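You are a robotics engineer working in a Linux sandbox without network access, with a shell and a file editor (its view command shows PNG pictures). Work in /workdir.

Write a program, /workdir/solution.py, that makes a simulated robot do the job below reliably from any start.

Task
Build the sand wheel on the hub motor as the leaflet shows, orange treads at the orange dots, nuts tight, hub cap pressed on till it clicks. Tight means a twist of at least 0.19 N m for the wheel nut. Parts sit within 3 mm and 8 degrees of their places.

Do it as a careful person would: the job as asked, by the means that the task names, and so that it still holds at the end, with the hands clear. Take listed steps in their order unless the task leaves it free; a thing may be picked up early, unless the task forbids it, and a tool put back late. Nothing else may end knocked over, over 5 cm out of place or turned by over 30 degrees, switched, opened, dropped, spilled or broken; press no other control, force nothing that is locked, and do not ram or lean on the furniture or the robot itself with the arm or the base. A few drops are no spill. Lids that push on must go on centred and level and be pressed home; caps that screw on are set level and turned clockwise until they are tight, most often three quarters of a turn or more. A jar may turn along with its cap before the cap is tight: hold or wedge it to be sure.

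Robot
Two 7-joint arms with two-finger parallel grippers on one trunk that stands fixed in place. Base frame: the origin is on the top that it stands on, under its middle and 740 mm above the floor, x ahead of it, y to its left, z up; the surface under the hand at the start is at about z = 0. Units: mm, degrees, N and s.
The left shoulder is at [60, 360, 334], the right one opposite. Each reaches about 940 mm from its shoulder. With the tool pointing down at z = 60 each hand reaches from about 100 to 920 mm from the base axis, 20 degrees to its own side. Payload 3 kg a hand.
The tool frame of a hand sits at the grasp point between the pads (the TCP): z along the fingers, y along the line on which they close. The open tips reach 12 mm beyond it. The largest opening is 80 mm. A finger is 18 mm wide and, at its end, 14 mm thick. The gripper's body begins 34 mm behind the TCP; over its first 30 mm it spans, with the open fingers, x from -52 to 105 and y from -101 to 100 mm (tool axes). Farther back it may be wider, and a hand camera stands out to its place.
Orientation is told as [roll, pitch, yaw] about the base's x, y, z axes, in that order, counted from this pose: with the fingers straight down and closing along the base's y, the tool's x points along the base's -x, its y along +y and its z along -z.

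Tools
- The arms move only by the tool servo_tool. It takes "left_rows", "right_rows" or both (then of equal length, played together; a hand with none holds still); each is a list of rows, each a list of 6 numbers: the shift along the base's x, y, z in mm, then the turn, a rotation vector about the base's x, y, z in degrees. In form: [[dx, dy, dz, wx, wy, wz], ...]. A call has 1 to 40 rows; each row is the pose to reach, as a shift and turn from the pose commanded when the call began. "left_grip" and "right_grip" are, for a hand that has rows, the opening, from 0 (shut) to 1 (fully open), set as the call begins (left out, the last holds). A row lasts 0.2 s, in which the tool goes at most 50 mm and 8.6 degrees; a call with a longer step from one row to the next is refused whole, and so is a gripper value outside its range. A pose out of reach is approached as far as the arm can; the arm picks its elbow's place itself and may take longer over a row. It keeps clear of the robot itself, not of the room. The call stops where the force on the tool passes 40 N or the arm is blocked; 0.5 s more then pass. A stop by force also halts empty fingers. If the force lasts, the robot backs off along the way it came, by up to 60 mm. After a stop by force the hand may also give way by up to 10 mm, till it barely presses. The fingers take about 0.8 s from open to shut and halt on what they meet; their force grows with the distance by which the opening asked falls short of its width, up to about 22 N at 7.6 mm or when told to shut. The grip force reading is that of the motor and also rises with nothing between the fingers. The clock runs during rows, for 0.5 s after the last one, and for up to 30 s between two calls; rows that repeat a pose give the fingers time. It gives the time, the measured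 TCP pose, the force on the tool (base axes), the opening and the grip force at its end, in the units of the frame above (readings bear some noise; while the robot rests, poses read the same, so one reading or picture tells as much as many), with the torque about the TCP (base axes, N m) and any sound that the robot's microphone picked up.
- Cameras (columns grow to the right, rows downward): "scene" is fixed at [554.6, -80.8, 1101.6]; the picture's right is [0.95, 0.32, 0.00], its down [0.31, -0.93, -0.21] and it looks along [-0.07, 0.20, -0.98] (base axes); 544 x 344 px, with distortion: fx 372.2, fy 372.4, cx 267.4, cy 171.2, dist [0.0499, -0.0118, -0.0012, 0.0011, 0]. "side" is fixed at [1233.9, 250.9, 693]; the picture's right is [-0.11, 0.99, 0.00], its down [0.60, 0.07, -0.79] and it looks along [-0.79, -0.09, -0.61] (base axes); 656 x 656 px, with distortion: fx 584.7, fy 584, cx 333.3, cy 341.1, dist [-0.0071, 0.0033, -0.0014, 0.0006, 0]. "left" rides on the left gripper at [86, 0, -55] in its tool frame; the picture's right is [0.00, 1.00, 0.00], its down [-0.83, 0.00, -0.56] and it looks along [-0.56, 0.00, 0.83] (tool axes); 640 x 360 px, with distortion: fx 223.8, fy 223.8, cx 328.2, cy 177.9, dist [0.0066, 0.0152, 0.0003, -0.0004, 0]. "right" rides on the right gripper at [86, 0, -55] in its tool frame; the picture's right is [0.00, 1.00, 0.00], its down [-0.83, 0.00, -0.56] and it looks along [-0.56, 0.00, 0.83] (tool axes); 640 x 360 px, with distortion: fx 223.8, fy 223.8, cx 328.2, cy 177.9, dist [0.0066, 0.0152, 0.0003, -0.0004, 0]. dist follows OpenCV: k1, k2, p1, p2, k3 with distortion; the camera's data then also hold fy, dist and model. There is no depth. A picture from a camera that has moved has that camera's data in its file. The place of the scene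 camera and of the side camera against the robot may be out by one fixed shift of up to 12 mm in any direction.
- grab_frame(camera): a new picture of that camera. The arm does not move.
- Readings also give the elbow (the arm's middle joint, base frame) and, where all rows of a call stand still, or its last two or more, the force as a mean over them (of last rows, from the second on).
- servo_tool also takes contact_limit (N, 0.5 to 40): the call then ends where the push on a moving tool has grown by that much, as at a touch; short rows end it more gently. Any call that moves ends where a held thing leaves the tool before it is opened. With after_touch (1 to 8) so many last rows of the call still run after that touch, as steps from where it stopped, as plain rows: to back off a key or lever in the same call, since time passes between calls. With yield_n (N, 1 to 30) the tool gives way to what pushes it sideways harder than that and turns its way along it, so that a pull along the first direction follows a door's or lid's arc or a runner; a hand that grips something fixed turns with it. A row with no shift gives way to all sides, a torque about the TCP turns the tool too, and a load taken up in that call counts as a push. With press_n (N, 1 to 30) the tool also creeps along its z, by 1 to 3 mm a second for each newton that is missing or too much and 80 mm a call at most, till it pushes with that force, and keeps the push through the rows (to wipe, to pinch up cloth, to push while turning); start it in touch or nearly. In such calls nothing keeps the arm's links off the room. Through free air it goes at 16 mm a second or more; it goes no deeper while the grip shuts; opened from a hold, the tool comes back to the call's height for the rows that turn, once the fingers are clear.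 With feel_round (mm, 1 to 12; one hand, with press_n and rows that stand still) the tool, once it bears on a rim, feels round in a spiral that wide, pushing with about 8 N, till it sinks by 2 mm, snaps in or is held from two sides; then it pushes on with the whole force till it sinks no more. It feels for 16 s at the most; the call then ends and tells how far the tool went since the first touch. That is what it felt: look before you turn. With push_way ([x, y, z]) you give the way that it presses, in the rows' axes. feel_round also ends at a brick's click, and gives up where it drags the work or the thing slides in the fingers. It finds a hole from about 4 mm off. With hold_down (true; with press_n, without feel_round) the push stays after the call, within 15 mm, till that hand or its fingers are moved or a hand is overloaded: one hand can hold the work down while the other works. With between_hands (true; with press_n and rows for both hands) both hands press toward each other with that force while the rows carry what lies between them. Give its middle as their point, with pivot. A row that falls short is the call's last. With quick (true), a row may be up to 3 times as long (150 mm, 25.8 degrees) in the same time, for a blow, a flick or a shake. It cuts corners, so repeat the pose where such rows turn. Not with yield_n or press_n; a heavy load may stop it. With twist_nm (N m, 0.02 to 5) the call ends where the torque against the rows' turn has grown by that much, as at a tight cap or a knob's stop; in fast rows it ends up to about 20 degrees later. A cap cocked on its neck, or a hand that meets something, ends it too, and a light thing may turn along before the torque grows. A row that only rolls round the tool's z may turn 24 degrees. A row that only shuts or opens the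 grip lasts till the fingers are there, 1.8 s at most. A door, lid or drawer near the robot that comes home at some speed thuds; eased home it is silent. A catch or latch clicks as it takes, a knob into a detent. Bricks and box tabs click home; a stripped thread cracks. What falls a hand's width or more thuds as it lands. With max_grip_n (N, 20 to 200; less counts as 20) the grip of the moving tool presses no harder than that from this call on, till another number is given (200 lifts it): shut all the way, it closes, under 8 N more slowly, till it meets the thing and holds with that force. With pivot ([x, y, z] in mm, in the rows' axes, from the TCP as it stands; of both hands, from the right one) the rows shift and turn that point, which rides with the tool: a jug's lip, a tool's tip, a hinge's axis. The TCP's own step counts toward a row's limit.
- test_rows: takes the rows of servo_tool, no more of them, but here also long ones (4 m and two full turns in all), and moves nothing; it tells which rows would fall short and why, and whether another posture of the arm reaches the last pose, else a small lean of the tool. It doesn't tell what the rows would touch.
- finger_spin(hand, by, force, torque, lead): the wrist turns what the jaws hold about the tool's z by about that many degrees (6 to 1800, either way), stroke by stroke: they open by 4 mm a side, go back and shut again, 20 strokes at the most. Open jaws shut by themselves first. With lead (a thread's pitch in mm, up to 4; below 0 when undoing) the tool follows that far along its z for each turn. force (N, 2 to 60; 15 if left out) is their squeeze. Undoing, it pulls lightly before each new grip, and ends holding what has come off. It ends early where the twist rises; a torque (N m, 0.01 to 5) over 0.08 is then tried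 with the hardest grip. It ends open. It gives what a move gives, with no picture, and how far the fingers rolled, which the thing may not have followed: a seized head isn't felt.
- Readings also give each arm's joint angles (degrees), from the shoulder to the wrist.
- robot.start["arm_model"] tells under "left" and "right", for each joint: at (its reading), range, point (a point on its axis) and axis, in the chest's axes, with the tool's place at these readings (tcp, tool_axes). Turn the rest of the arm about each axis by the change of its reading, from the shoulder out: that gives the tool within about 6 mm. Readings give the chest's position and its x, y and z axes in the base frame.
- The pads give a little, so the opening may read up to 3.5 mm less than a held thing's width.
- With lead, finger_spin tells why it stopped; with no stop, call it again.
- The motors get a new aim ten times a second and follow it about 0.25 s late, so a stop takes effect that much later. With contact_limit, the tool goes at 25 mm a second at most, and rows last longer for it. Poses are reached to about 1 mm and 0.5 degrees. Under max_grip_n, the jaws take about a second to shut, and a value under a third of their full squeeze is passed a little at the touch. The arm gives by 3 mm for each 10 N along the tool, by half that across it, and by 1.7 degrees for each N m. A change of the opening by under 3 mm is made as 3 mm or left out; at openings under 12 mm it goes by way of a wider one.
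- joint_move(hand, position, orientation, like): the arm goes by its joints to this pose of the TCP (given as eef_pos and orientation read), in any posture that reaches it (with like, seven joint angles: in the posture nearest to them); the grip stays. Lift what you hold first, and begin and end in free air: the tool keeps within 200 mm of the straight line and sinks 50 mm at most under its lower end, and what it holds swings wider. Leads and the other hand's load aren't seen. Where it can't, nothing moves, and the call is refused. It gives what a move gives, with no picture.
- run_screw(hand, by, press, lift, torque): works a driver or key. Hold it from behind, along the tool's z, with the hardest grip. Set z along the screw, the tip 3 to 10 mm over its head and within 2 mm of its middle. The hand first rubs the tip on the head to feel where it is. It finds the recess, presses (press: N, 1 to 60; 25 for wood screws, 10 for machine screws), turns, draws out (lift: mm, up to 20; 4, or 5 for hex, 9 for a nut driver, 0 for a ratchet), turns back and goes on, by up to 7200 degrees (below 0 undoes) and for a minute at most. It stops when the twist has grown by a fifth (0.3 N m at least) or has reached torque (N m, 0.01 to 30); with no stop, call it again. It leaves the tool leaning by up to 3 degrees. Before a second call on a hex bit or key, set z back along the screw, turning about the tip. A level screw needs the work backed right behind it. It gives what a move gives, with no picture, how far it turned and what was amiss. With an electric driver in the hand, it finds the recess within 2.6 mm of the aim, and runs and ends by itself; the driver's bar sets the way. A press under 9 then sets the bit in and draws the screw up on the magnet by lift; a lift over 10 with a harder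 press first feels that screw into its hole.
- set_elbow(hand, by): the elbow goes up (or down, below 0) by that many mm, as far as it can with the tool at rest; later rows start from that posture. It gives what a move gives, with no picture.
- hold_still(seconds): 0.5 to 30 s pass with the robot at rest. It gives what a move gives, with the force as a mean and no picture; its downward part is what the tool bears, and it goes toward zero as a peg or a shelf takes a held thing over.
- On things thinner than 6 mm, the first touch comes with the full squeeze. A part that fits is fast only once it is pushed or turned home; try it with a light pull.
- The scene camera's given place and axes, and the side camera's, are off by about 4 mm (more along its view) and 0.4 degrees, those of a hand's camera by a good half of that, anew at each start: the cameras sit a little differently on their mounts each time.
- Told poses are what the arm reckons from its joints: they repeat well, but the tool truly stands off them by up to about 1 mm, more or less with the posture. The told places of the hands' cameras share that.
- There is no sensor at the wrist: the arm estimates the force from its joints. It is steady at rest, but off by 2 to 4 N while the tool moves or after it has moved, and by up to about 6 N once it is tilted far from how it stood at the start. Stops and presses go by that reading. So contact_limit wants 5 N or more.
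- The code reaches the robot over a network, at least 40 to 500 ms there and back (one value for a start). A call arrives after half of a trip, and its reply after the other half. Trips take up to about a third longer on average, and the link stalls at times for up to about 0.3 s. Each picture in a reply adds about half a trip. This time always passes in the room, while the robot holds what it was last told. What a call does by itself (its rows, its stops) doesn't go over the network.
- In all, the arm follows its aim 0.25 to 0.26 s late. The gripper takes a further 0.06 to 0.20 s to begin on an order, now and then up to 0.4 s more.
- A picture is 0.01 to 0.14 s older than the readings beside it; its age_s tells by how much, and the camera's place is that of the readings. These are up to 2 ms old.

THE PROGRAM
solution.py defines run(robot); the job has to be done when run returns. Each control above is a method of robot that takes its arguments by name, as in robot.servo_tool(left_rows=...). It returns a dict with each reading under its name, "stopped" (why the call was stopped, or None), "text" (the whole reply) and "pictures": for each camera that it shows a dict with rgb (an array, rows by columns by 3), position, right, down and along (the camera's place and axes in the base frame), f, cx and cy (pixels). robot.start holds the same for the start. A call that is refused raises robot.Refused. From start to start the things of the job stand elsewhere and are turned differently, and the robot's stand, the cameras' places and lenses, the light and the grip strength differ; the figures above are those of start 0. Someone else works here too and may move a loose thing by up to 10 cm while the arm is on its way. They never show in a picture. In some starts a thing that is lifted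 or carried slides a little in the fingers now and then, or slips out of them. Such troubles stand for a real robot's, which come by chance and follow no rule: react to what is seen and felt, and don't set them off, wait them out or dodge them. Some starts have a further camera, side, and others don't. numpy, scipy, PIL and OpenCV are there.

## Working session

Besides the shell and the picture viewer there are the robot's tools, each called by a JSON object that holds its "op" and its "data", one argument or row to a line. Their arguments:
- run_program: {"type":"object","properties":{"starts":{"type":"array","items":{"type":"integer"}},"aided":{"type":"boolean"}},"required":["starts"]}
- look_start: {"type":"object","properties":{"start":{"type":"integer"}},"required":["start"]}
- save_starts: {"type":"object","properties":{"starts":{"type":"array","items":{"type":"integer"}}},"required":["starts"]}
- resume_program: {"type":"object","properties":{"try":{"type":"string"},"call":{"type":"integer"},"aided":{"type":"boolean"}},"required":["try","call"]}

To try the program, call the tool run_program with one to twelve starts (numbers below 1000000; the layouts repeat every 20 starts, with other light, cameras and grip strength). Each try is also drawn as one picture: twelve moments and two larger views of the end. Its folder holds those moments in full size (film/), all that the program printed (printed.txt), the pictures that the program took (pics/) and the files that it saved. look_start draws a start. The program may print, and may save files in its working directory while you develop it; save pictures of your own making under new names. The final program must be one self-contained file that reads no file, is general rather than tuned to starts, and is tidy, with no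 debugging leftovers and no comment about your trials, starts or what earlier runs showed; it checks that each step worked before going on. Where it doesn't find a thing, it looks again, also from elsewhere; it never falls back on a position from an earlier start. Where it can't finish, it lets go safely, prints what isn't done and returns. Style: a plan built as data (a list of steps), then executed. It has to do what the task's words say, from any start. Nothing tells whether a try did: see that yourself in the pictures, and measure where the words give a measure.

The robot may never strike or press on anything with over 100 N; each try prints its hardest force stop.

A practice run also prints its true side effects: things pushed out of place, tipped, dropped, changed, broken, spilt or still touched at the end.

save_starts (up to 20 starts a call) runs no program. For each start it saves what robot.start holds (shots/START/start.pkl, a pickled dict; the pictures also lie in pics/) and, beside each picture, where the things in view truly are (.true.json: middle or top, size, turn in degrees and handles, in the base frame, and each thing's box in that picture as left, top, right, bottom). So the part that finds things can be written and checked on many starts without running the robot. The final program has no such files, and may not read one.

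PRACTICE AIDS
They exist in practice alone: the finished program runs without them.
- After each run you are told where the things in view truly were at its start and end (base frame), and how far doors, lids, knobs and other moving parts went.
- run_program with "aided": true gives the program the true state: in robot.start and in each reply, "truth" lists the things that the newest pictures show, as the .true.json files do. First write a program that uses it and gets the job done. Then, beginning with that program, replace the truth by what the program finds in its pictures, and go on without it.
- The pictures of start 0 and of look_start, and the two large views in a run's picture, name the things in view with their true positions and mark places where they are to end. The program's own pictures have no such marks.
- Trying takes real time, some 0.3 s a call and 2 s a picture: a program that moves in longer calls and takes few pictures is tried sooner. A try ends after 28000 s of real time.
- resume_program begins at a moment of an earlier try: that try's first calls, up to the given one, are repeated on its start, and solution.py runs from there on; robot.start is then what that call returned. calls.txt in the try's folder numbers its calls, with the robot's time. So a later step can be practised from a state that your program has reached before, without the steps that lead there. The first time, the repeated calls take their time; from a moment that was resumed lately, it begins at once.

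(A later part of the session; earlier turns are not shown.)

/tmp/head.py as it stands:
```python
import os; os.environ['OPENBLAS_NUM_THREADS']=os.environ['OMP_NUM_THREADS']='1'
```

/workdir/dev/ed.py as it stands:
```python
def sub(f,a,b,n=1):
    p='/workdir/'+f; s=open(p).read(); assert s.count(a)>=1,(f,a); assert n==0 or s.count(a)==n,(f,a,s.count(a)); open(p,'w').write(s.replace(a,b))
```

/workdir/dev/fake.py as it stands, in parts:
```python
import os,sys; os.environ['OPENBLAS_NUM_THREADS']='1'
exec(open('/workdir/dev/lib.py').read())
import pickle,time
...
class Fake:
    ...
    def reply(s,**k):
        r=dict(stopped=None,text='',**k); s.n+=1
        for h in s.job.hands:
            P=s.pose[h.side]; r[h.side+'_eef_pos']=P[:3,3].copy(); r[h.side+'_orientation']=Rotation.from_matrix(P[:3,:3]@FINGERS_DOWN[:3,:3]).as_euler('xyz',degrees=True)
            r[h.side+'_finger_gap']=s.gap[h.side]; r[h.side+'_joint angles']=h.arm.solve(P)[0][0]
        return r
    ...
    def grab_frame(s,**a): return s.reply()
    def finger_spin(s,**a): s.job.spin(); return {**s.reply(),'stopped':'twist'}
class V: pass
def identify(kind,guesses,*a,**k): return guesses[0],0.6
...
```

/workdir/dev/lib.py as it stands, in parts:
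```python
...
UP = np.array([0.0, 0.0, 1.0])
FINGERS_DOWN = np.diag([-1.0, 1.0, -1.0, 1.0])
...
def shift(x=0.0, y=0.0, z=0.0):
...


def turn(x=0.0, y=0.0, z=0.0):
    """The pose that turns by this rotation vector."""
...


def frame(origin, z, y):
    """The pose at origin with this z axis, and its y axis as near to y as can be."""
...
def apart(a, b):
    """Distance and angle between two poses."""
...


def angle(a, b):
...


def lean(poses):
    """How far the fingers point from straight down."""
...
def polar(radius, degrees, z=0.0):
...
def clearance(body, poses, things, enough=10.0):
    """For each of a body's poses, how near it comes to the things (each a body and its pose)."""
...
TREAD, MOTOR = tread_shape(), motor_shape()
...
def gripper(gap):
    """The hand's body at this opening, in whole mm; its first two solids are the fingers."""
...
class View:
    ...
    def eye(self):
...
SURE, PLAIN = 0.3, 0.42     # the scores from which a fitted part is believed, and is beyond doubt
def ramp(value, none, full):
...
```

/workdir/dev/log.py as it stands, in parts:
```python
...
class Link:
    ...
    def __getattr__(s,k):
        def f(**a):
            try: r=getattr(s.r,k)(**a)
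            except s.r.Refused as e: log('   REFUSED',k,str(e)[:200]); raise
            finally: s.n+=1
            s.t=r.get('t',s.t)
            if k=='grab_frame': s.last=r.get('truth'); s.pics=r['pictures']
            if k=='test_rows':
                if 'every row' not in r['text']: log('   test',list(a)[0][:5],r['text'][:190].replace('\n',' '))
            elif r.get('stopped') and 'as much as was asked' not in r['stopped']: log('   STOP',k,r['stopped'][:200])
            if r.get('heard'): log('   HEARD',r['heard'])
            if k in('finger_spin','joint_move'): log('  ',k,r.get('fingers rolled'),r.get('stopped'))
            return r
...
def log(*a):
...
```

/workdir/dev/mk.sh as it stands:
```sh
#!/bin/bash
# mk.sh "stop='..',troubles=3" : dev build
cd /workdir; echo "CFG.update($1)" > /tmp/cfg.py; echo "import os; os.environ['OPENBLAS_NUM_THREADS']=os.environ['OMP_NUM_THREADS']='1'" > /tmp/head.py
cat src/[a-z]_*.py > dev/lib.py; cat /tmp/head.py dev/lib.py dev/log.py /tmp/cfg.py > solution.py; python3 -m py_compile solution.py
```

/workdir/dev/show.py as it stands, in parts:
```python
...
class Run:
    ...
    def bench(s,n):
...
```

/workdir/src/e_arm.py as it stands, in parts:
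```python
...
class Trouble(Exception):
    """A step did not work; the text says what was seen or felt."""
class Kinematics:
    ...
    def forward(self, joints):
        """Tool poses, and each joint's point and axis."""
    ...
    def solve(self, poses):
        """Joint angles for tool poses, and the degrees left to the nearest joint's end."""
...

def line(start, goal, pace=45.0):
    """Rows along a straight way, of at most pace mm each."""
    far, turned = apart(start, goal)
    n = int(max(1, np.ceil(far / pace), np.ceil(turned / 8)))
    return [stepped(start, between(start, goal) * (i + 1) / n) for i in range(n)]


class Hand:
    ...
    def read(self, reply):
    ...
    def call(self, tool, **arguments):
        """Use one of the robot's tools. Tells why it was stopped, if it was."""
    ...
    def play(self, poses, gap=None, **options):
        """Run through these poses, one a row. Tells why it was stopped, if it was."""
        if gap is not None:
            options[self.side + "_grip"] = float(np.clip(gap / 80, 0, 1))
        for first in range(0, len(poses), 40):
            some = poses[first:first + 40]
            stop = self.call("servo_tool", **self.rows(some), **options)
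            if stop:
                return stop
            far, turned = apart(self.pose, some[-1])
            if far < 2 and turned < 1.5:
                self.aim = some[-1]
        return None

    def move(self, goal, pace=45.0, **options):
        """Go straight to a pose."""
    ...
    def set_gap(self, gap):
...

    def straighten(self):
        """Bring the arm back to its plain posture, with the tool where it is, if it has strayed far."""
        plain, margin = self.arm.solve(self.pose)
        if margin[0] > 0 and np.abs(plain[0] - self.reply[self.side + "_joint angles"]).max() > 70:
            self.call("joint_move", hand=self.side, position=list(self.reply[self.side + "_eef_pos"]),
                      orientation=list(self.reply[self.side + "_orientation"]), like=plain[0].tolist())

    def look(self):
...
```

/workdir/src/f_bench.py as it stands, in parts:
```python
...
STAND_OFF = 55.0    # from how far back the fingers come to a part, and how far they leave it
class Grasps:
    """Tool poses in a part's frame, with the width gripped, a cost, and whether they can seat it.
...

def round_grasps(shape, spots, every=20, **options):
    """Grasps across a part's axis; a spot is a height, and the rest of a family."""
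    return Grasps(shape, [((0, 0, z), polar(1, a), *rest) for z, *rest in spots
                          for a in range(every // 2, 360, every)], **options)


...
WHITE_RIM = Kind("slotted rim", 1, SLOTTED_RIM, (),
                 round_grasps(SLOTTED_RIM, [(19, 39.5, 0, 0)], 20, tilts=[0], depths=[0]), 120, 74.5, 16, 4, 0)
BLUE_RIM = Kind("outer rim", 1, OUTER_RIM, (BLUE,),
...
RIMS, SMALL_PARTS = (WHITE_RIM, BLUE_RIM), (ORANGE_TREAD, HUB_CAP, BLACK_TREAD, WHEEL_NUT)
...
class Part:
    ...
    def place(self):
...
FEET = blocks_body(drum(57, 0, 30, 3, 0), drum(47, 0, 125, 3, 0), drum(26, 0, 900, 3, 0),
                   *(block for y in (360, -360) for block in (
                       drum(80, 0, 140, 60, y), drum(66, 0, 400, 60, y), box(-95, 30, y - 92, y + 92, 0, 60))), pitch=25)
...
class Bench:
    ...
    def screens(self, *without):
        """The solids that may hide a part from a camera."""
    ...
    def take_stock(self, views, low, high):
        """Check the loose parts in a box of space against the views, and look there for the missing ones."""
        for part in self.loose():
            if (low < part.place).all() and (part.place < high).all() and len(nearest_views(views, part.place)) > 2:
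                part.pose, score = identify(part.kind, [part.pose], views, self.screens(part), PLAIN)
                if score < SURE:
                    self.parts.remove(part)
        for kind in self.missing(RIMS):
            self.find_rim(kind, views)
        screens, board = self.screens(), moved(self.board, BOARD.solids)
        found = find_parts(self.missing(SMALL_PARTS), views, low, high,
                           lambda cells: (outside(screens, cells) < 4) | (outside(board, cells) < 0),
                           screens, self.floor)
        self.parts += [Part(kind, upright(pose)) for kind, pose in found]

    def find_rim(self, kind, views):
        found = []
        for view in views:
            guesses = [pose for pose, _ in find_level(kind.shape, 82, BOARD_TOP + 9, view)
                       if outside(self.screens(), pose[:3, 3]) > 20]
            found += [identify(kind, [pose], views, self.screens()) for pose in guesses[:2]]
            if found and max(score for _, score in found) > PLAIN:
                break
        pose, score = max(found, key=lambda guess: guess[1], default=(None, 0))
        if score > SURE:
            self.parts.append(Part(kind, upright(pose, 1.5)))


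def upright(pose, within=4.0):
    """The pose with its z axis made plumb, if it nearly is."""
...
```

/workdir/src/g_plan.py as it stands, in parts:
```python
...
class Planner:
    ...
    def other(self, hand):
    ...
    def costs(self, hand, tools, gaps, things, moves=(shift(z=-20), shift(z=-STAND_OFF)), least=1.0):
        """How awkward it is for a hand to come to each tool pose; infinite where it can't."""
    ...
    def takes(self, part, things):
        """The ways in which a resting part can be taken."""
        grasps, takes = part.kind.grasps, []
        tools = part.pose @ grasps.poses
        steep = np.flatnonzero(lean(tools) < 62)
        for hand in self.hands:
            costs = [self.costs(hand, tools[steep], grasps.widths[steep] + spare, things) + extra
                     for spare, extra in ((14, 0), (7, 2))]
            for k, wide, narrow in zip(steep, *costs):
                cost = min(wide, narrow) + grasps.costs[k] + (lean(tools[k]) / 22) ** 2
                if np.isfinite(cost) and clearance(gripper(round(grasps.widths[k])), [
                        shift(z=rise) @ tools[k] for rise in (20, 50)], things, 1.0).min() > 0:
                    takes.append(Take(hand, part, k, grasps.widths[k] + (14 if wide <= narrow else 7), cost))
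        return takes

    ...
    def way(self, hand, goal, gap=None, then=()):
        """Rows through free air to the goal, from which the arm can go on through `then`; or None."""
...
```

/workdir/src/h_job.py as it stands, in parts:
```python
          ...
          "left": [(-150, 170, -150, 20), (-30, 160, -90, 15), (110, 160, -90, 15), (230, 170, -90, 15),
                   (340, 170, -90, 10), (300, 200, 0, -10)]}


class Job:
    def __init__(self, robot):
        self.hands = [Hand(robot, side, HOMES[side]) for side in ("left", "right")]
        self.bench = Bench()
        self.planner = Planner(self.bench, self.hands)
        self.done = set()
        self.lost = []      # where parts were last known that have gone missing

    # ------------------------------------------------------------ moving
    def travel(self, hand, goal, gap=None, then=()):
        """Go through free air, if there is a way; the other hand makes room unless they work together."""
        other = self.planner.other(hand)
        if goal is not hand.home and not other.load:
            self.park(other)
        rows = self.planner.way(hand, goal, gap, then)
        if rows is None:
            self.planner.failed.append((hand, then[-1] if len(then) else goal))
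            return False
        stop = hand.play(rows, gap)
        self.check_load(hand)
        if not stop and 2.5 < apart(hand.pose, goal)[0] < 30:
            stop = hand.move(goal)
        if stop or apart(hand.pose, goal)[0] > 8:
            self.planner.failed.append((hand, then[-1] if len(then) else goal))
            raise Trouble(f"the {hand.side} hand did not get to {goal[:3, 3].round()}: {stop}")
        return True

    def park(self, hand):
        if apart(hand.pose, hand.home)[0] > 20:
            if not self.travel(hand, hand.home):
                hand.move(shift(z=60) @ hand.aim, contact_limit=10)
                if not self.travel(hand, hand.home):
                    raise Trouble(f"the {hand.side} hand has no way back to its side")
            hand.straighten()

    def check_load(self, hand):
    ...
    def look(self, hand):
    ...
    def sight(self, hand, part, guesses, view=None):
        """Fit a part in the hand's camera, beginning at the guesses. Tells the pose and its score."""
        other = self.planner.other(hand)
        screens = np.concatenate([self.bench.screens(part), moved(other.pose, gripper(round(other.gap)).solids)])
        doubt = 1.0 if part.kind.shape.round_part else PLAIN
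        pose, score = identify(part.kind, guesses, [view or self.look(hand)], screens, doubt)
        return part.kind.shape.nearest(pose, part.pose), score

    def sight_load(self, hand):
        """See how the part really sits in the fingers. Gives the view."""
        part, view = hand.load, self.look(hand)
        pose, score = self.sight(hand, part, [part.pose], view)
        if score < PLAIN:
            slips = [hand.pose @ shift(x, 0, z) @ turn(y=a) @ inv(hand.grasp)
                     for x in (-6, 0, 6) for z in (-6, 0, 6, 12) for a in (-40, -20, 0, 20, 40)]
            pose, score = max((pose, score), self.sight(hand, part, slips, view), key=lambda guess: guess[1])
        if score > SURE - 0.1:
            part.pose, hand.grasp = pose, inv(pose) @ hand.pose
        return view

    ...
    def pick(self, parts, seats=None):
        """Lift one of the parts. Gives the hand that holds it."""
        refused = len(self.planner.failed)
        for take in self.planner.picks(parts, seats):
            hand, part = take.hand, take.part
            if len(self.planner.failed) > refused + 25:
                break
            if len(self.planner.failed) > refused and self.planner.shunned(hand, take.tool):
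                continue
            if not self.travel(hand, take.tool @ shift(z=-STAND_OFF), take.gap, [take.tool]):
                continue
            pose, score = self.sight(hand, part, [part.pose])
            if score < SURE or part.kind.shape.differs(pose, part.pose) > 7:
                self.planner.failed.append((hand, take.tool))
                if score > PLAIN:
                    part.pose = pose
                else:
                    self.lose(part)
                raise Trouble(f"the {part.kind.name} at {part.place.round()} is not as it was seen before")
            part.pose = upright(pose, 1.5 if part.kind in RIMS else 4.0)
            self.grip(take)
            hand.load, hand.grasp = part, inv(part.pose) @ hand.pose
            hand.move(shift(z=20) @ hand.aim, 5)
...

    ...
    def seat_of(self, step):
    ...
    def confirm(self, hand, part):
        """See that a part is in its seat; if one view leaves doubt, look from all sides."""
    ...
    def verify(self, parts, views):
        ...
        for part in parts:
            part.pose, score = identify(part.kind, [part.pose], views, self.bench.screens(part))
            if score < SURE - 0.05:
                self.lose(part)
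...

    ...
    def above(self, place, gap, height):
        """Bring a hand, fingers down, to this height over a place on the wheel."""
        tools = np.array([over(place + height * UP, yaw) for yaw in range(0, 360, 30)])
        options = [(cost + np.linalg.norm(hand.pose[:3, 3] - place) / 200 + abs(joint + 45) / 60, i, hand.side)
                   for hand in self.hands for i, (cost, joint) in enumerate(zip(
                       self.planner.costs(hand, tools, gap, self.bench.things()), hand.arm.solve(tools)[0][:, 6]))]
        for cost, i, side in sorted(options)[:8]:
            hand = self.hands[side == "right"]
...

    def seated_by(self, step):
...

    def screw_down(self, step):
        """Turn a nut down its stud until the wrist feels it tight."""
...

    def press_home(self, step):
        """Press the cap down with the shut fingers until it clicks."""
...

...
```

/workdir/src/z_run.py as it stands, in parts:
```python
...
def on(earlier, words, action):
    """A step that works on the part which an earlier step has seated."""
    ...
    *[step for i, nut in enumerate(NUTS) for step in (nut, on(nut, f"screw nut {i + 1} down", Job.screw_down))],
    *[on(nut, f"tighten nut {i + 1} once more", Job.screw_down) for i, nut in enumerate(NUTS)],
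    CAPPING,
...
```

```bash
cd /workdir && python3 - <<'E'
exec(open('/workdir/dev/ed.py').read())
J='src/h_job.py'; A='src/e_arm.py'; B='src/f_bench.py'; P='src/g_plan.py'
# --- sighting
sub(J,'''        doubt = 1.0 if part.kind.shape.round_part else PLAIN
        pose, score = identify(part.kind, guesses, [view or self.look(hand)], screens, doubt)
''','''        doubt, colour = PLAIN if part.kind.shape is TREAD else 1.0, 0.35
        if part in (hand.load, other.load):
            doubt, colour = SURE + 0.08, 0.0
        pose, score = identify(part.kind, guesses, [view or self.look(hand)], screens, doubt, colour)
''')
sub(J,'''            pose, score = max((pose, score), self.sight(hand, part, slips, view), key=lambda guess: guess[1])
        if score > SURE - 0.1:
''','''            slipped, rival = self.sight(hand, part, slips, view)
            if rival > score + 0.05:
                pose, score = slipped, rival
        if score > SURE:
''')
sub(J,'''identify(part.kind, [part.pose], views, self.bench.screens(part))
            if score < SURE - 0.05:''','''identify(part.kind, [part.pose], views, self.bench.screens(part), SURE, 0.5)
            if score < SURE:''')
sub(B,'''views, self.screens(part), PLAIN)''','''views, self.screens(part), PLAIN, 0.5)''')
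sub(B,'''identify(kind, [pose], views, self.screens()) for''','''identify(kind, [pose], views, self.screens(), 1.0) for''')
# --- grasps near the robot's feet
sub(B,'''def round_grasps(shape, spots, every=20, **options):
    """Grasps across a part's axis; a spot is a height, and the rest of a family."""
    return Grasps(shape, [((0, 0, z), polar(1, a), *rest) for z, *rest in spots
                          for a in range(every // 2, 360, every)], **options)''','''def round_grasps(shape, spots, every=20, tilts=(*range(0, 360, 15), 52.5, -52.5, 127.5, -127.5)):
    """Grasps across a part's axis; a spot is a height, and the rest of a family."""
    return Grasps(shape, [((0, 0, z), polar(1, a), *rest) for z, *rest in spots
                          for a in range(every // 2, 360, every)], tilts, [0])''')
sub(B,'tilts=[0], depths=[0])','[0])',2)
sub(B,', depths=[0]),','),',2)
sub(P,'''            for k, wide, narrow in zip(steep, *costs):
                cost = min(wide, narrow) + grasps.costs[k] + (lean(tools[k]) / 22) ** 2
''','''            for k, wide, narrow, crowded in zip(steep, *costs, near_feet):
                cost = min(wide, narrow) + grasps.costs[k] + (lean(tools[k]) / 22) ** 2 + 8 * crowded
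''')
sub(P,'''        steep = np.flatnonzero(lean(tools) < 62)
''','''        steep = np.flatnonzero(lean(tools) < 62)
        near_feet = ramp(clearance(gripper(40), tools[steep], [(FEET, np.eye(4))], 30.0), 30, 0)
''')
sub(J,'''            if len(self.planner.failed) > refused + 25:''','''            if len(self.planner.failed) > refused + 60:''')
sub(J,'''            if not self.travel(hand, take.tool @ shift(z=-STAND_OFF), take.gap, [take.tool]):
                continue
            pose, score = self.sight(hand, part, [part.pose])''','''            onward = [take.tool @ shift(z=4), shift(z=50) @ take.tool, take.tool]
            if not self.travel(hand, take.tool @ shift(z=-STAND_OFF), take.gap, onward):
                continue
            pose, score = self.sight(hand, part, [part.pose])''')
sub(J,'''            part.pose = upright(pose, 1.5 if part.kind in RIMS else 4.0)
''','''            part.pose = upright(pose, 1.5 if part.kind in RIMS else 7.0 if part.kind.shape.round_part else 4.0)
''')
# --- arm posture
sub(A,'''        for first in range(0, len(poses), 40):
            some = poses[first:first + 40]
            stop = self.call("servo_tool", **self.rows(some), **options)
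            if stop:
                return stop
            far, turned = apart(self.pose, some[-1])
            if far < 2 and turned < 1.5:
                self.aim = some[-1]
        return None
''','''        for first in range(0, len(poses), 36):
            some = poses[first:first + 36]
            stop = self.call("servo_tool", **self.rows(line(self.aim, some[0], 48, 8.5) + some[1:]), **options)
            far, turned = apart(self.pose, some[-1])
            if stop or far > 40 or turned > 15:
                return stop or "the arm fell short"
            if far < 2 and turned < 1.5:
                self.aim = some[-1]
        return None

    def cruise(self, poses, gap=None):
        """Run through poses in free air. The elbow tends to sink as the tool leans, so it is raised on the way."""
        leans = np.cumsum([angle(a[:3, 2], b[:3, 2]) for a, b in zip([self.aim] + poses, poses)])
        for _, leg in itertools.groupby(zip(leans // 30, poses), key=lambda pair: pair[0]):
            stop = self.play([pose for _, pose in leg], gap)
            if stop:
                return stop
            plain, margin = self.arm.solve(self.pose)
            sunk = self.arm.forward(plain)[1][0, 3, 2] - self.reply[self.side + "_elbow"][2]
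            if sunk > 50 and margin[0] > 5:
                self.call("set_elbow", hand=self.side, by=sunk)
        return None
''')
sub(A,'''def line(start, goal, pace=45.0):
    """Rows along a straight way, of at most pace mm each."""
    far, turned = apart(start, goal)
    n = int(max(1, np.ceil(far / pace), np.ceil(turned / 8)))''','''def line(start, goal, pace=45.0, swing=8.0):
    """Rows along a straight way, of at most pace mm and swing degrees each."""
    far, turned = apart(start, goal)
    n = int(max(1, np.ceil(far / pace), np.ceil(turned / swing)))''')
sub(A,'''    def straighten(self):
        """Bring the arm back to its plain posture, with the tool where it is, if it has strayed far."""
        plain, margin = self.arm.solve(self.pose)
        if margin[0] > 0 and np.abs(plain[0] - self.reply[self.side + "_joint angles"]).max() > 70:
            self.call("joint_move", hand=self.side, position=list(self.reply[self.side + "_eef_pos"]),
                      orientation=list(self.reply[self.side + "_orientation"]), like=plain[0].tolist())
''','''    def strayed(self):
        """Whether the arm's posture is far from the plain one for which ways are planned."""
        return np.abs(self.arm.solve(self.pose)[0] - self.reply[self.side + "_joint angles"]).max() > 70

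    def straighten(self):
        """Rise into free air, and go by the joints to the plain posture at the hand's own side."""
        self.move(shift(z=max(0.0, 420 - self.pose[2, 3])) @ self.aim, 15)
        told = Rotation.from_matrix((self.home @ FINGERS_DOWN)[:3, :3]).as_euler("xyz", degrees=True)
        self.call("joint_move", hand=self.side, position=self.home[:3, 3].tolist(), orientation=told.tolist(),
                  like=self.arm.solve(self.home)[0][0].tolist())

    def twist(self):
        """The torque on the tool about the upright, with the arm at rest."""
        self.call("hold_still", seconds=1.0)
        return self.reply[self.side + "_moment"][2]
''')
sub(J,'''        rows = self.planner.way(hand, goal, gap, then)
        if rows is None:
''','''        rows = self.planner.way(hand, goal, gap, then)
        if rows is None and (goal is hand.home or hand.strayed() and not other.load):
            hand.straighten()
            rows = self.planner.way(hand, goal, gap, then)
        if rows is None:
''')
sub(J,'''stop = hand.play(rows, gap)''','''stop = hand.cruise(rows, gap)''')
sub(J,'''        if apart(hand.pose, hand.home)[0] > 20:
            if not self.travel(hand, hand.home):
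                hand.move(shift(z=60) @ hand.aim, contact_limit=10)
                if not self.travel(hand, hand.home):
                    raise Trouble(f"the {hand.side} hand has no way back to its side")
            hand.straighten()
''','''        if apart(hand.pose, hand.home)[0] > 20:
            if not self.travel(hand, hand.home):
                raise Trouble(f"the {hand.side} hand has no way back to its side")
            if hand.strayed():
                hand.straighten()
''')
# --- nuts
s=open('/workdir/'+J).read()
a=s.index('    def screw_down'); b=s.index('    def press_home')
s=s[:a]+'''    def reach_nut(self, step):
        """See how high a nut stands on its stud, and put the open jaws round it. Gives the hand and the height."""
        nut, seat = self.seated_by(step), self.seat_of(step)[:3, 3]
        hand = self.above(seat, 38, 50)
        self.confirm(hand, nut)
        hand = self.above(seat, 38, 50)
        height = np.clip(nut.place[2] - seat[2] - 0.5, 0.5, 7)
        if hand.move(shift(z=height + 15.5 - 50) @ hand.aim, 5, contact_limit=10):
            raise Trouble("the fingers have met something on their way round the nut")
        return hand, height

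    def screw_down(self, step):
        """Spin a nut down its stud until it meets the rim."""
        for _ in range(6):
            hand, height = self.reach_nut(step)
            stop = hand.call("finger_spin", hand=hand.side, by=780, force=25, torque=0.3, lead=1.0)
            hand.move(shift(z=30) @ hand.aim, 10)
            if stop or height < 1:
                return
        raise Trouble("the nut does not go down its stud")

    def tighten(self, step):
        """Turn a nut on with the hardest grip until it bears the twist that is asked for."""
        hand, _ = self.reach_nut(step)
        start, twists = hand.aim, []
        while len(twists) < 12 and sum(twist > TIGHT + 0.03 for twist in twists) < 3:
            hand.set_gap(0)
            hand.play([start @ turn(z=a) for a in range(8, 65, 8)])
            held = hand.twist()
            hand.set_gap(38)
            twists.append(held - hand.twist())
            hand.move(start)
        hand.move(shift(z=30) @ start, 10)
        print(f"  it bears {np.median(twists[-3:]):.2f} N m", np.round(twists, 2).tolist())
        if np.median(twists[-3:]) < TIGHT:
            raise Trouble("the nut is not tight")

'''+s[b:]
s=s.replace('''class Job:''','''TIGHT = 0.19    # N m


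class Job:''',1).replace('''(300, 200, 0, -10)]}

''','''(300, 200, 0, -10)]}
''',1)
s=s.replace('''        """Bring a hand, fingers down, to this height over a place on the wheel."""
''','''        """Bring a hand, fingers down, to this height over a place on the wheel."""
        for hand in self.hands:
            if np.linalg.norm((hand.pose[:3, 3] - place)[:2]) < 3 and lean(hand.pose) < 2 and hand.arm.solve(hand.pose)[1] > 80:
                if self.travel(hand, frame(place + height * UP, -UP, hand.aim[:3, 1]), gap):
                    return hand
''',1)
open('/workdir/'+J,'w').write(s)
sub('src/z_run.py','''on(nut, f"tighten nut {i + 1} once more", Job.screw_down)''','''on(nut, f"tighten nut {i + 1}", Job.tighten)''')
sub('dev/log.py',"if k in('finger_spin','joint_move'):","if k=='set_elbow': log('   elbow',a['hand'][0],round(a['by']),r[a['hand']+'_elbow'][2],np.round(r[a['hand']+'_joint angles']).astype(int))\n            if k=='hold_still': log('   M',r['left_moment'],r['right_moment'])\n            if k in('finger_spin','joint_move'):")
E
bash dev/mk.sh "troubles=8" && sed -i "s/    def finger_spin(s,\*\*a): s.job.spin(); return {\*\*s.reply(),'stopped':'twist'}/&\n    def hold_still(s,**a): return s.reply(**{h+'_moment':[0,0,0.3*(s.gap[h]<30)] for h in s.gap})\n    def joint_move(s,hand,**a): s.pose[hand]=s.job.hands[hand=='right'].home; return s.reply()/; s/r\[h.side+'_joint angles'\]=h.arm.solve(P)\[0\]\[0\]/&; r[h.side+'_elbow']=[0,0,900]/" dev/fake.py && (python3 dev/fake.py 17v | tail -12 & python3 dev/fake.py 3 ; wait)
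```

```text
  set nut 1 on its stud: r:w25,l0,g14,c2 [5s fails 0]
  screw nut 1 down:  [0s fails 0]
  set nut 2 on its stud: r:w25,l0,g14,c1 [2s fails 0]
  screw nut 2 down:  [0s fails 0]
  set nut 3 on its stud: r:w25,l15,g14,c5 [2s fails 0]
  screw nut 3 down:  [0s fails 0]
  tighten nut 1:  [0s fails 0]
  tighten nut 2:  [0s fails 0]
  tighten nut 3:  [0s fails 0]
  set the hub cap on: r:w32,l15,g14,c12 [3s fails 0]
  press the hub cap home:  [0s fails 0]
  clear the hands:  [0s fails 0]
  it bears 0.30 N m [0.3, 0.3, 0.3]
  it bears 0.30 N m [0.3, 0.3, 0.3]
  it bears 0.30 N m [0.3, 0.3, 0.3]
== 3: cpu 51s sim 835s calls 388 tests 92
  make room round the motor: l:w52,l0,g14,c1 ASIDE [687. 151.  45.] t0 [2s fails 0]
  put a black tread in slot 8: l:w52,l16,g14,c5 r:w26,l53,g14,c0 [2s fails 0]
  put a black tread in slot 9: l:w52,l1,g14,c2 TROUBLE the hands found no way to pass the black tread on ASIDE [660. 264.  10.] t90 l:w52,l15,g14,c7 r:w26,l53,g14,c0 [3s fails 0]
  set the hub cap on: r:w32,l30,g14,c8 l:w32,l75,g14,c0 [6s fails 0]
```

```bash
cd /workdir && python3 - <<'E'
exec(open('/workdir/dev/ed.py').read())
J='src/h_job.py'
sub(J,'''        for hand in self.hands:
            if np.linalg.norm((hand.pose[:3, 3] - place)[:2]) < 3 and lean(hand.pose) < 2 and hand.arm.solve(hand.pose)[1] > 80:
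                if self.travel(hand, frame(place + height * UP, -UP, hand.aim[:3, 1]), gap):
                    return hand
''','')
sub(J,"twists.append(held - hand.twist())","twists.append(abs(held - hand.twist()))")
sub(J,"if stop or height < 1:","if height < (4 if stop else 1):")
E
bash dev/mk.sh "troubles=10"; free -m
```

```text
               total        used        free      shared  buff/cache   available
Mem:            3984         356        3352          13         506        3627
Swap:              0           0           0
```

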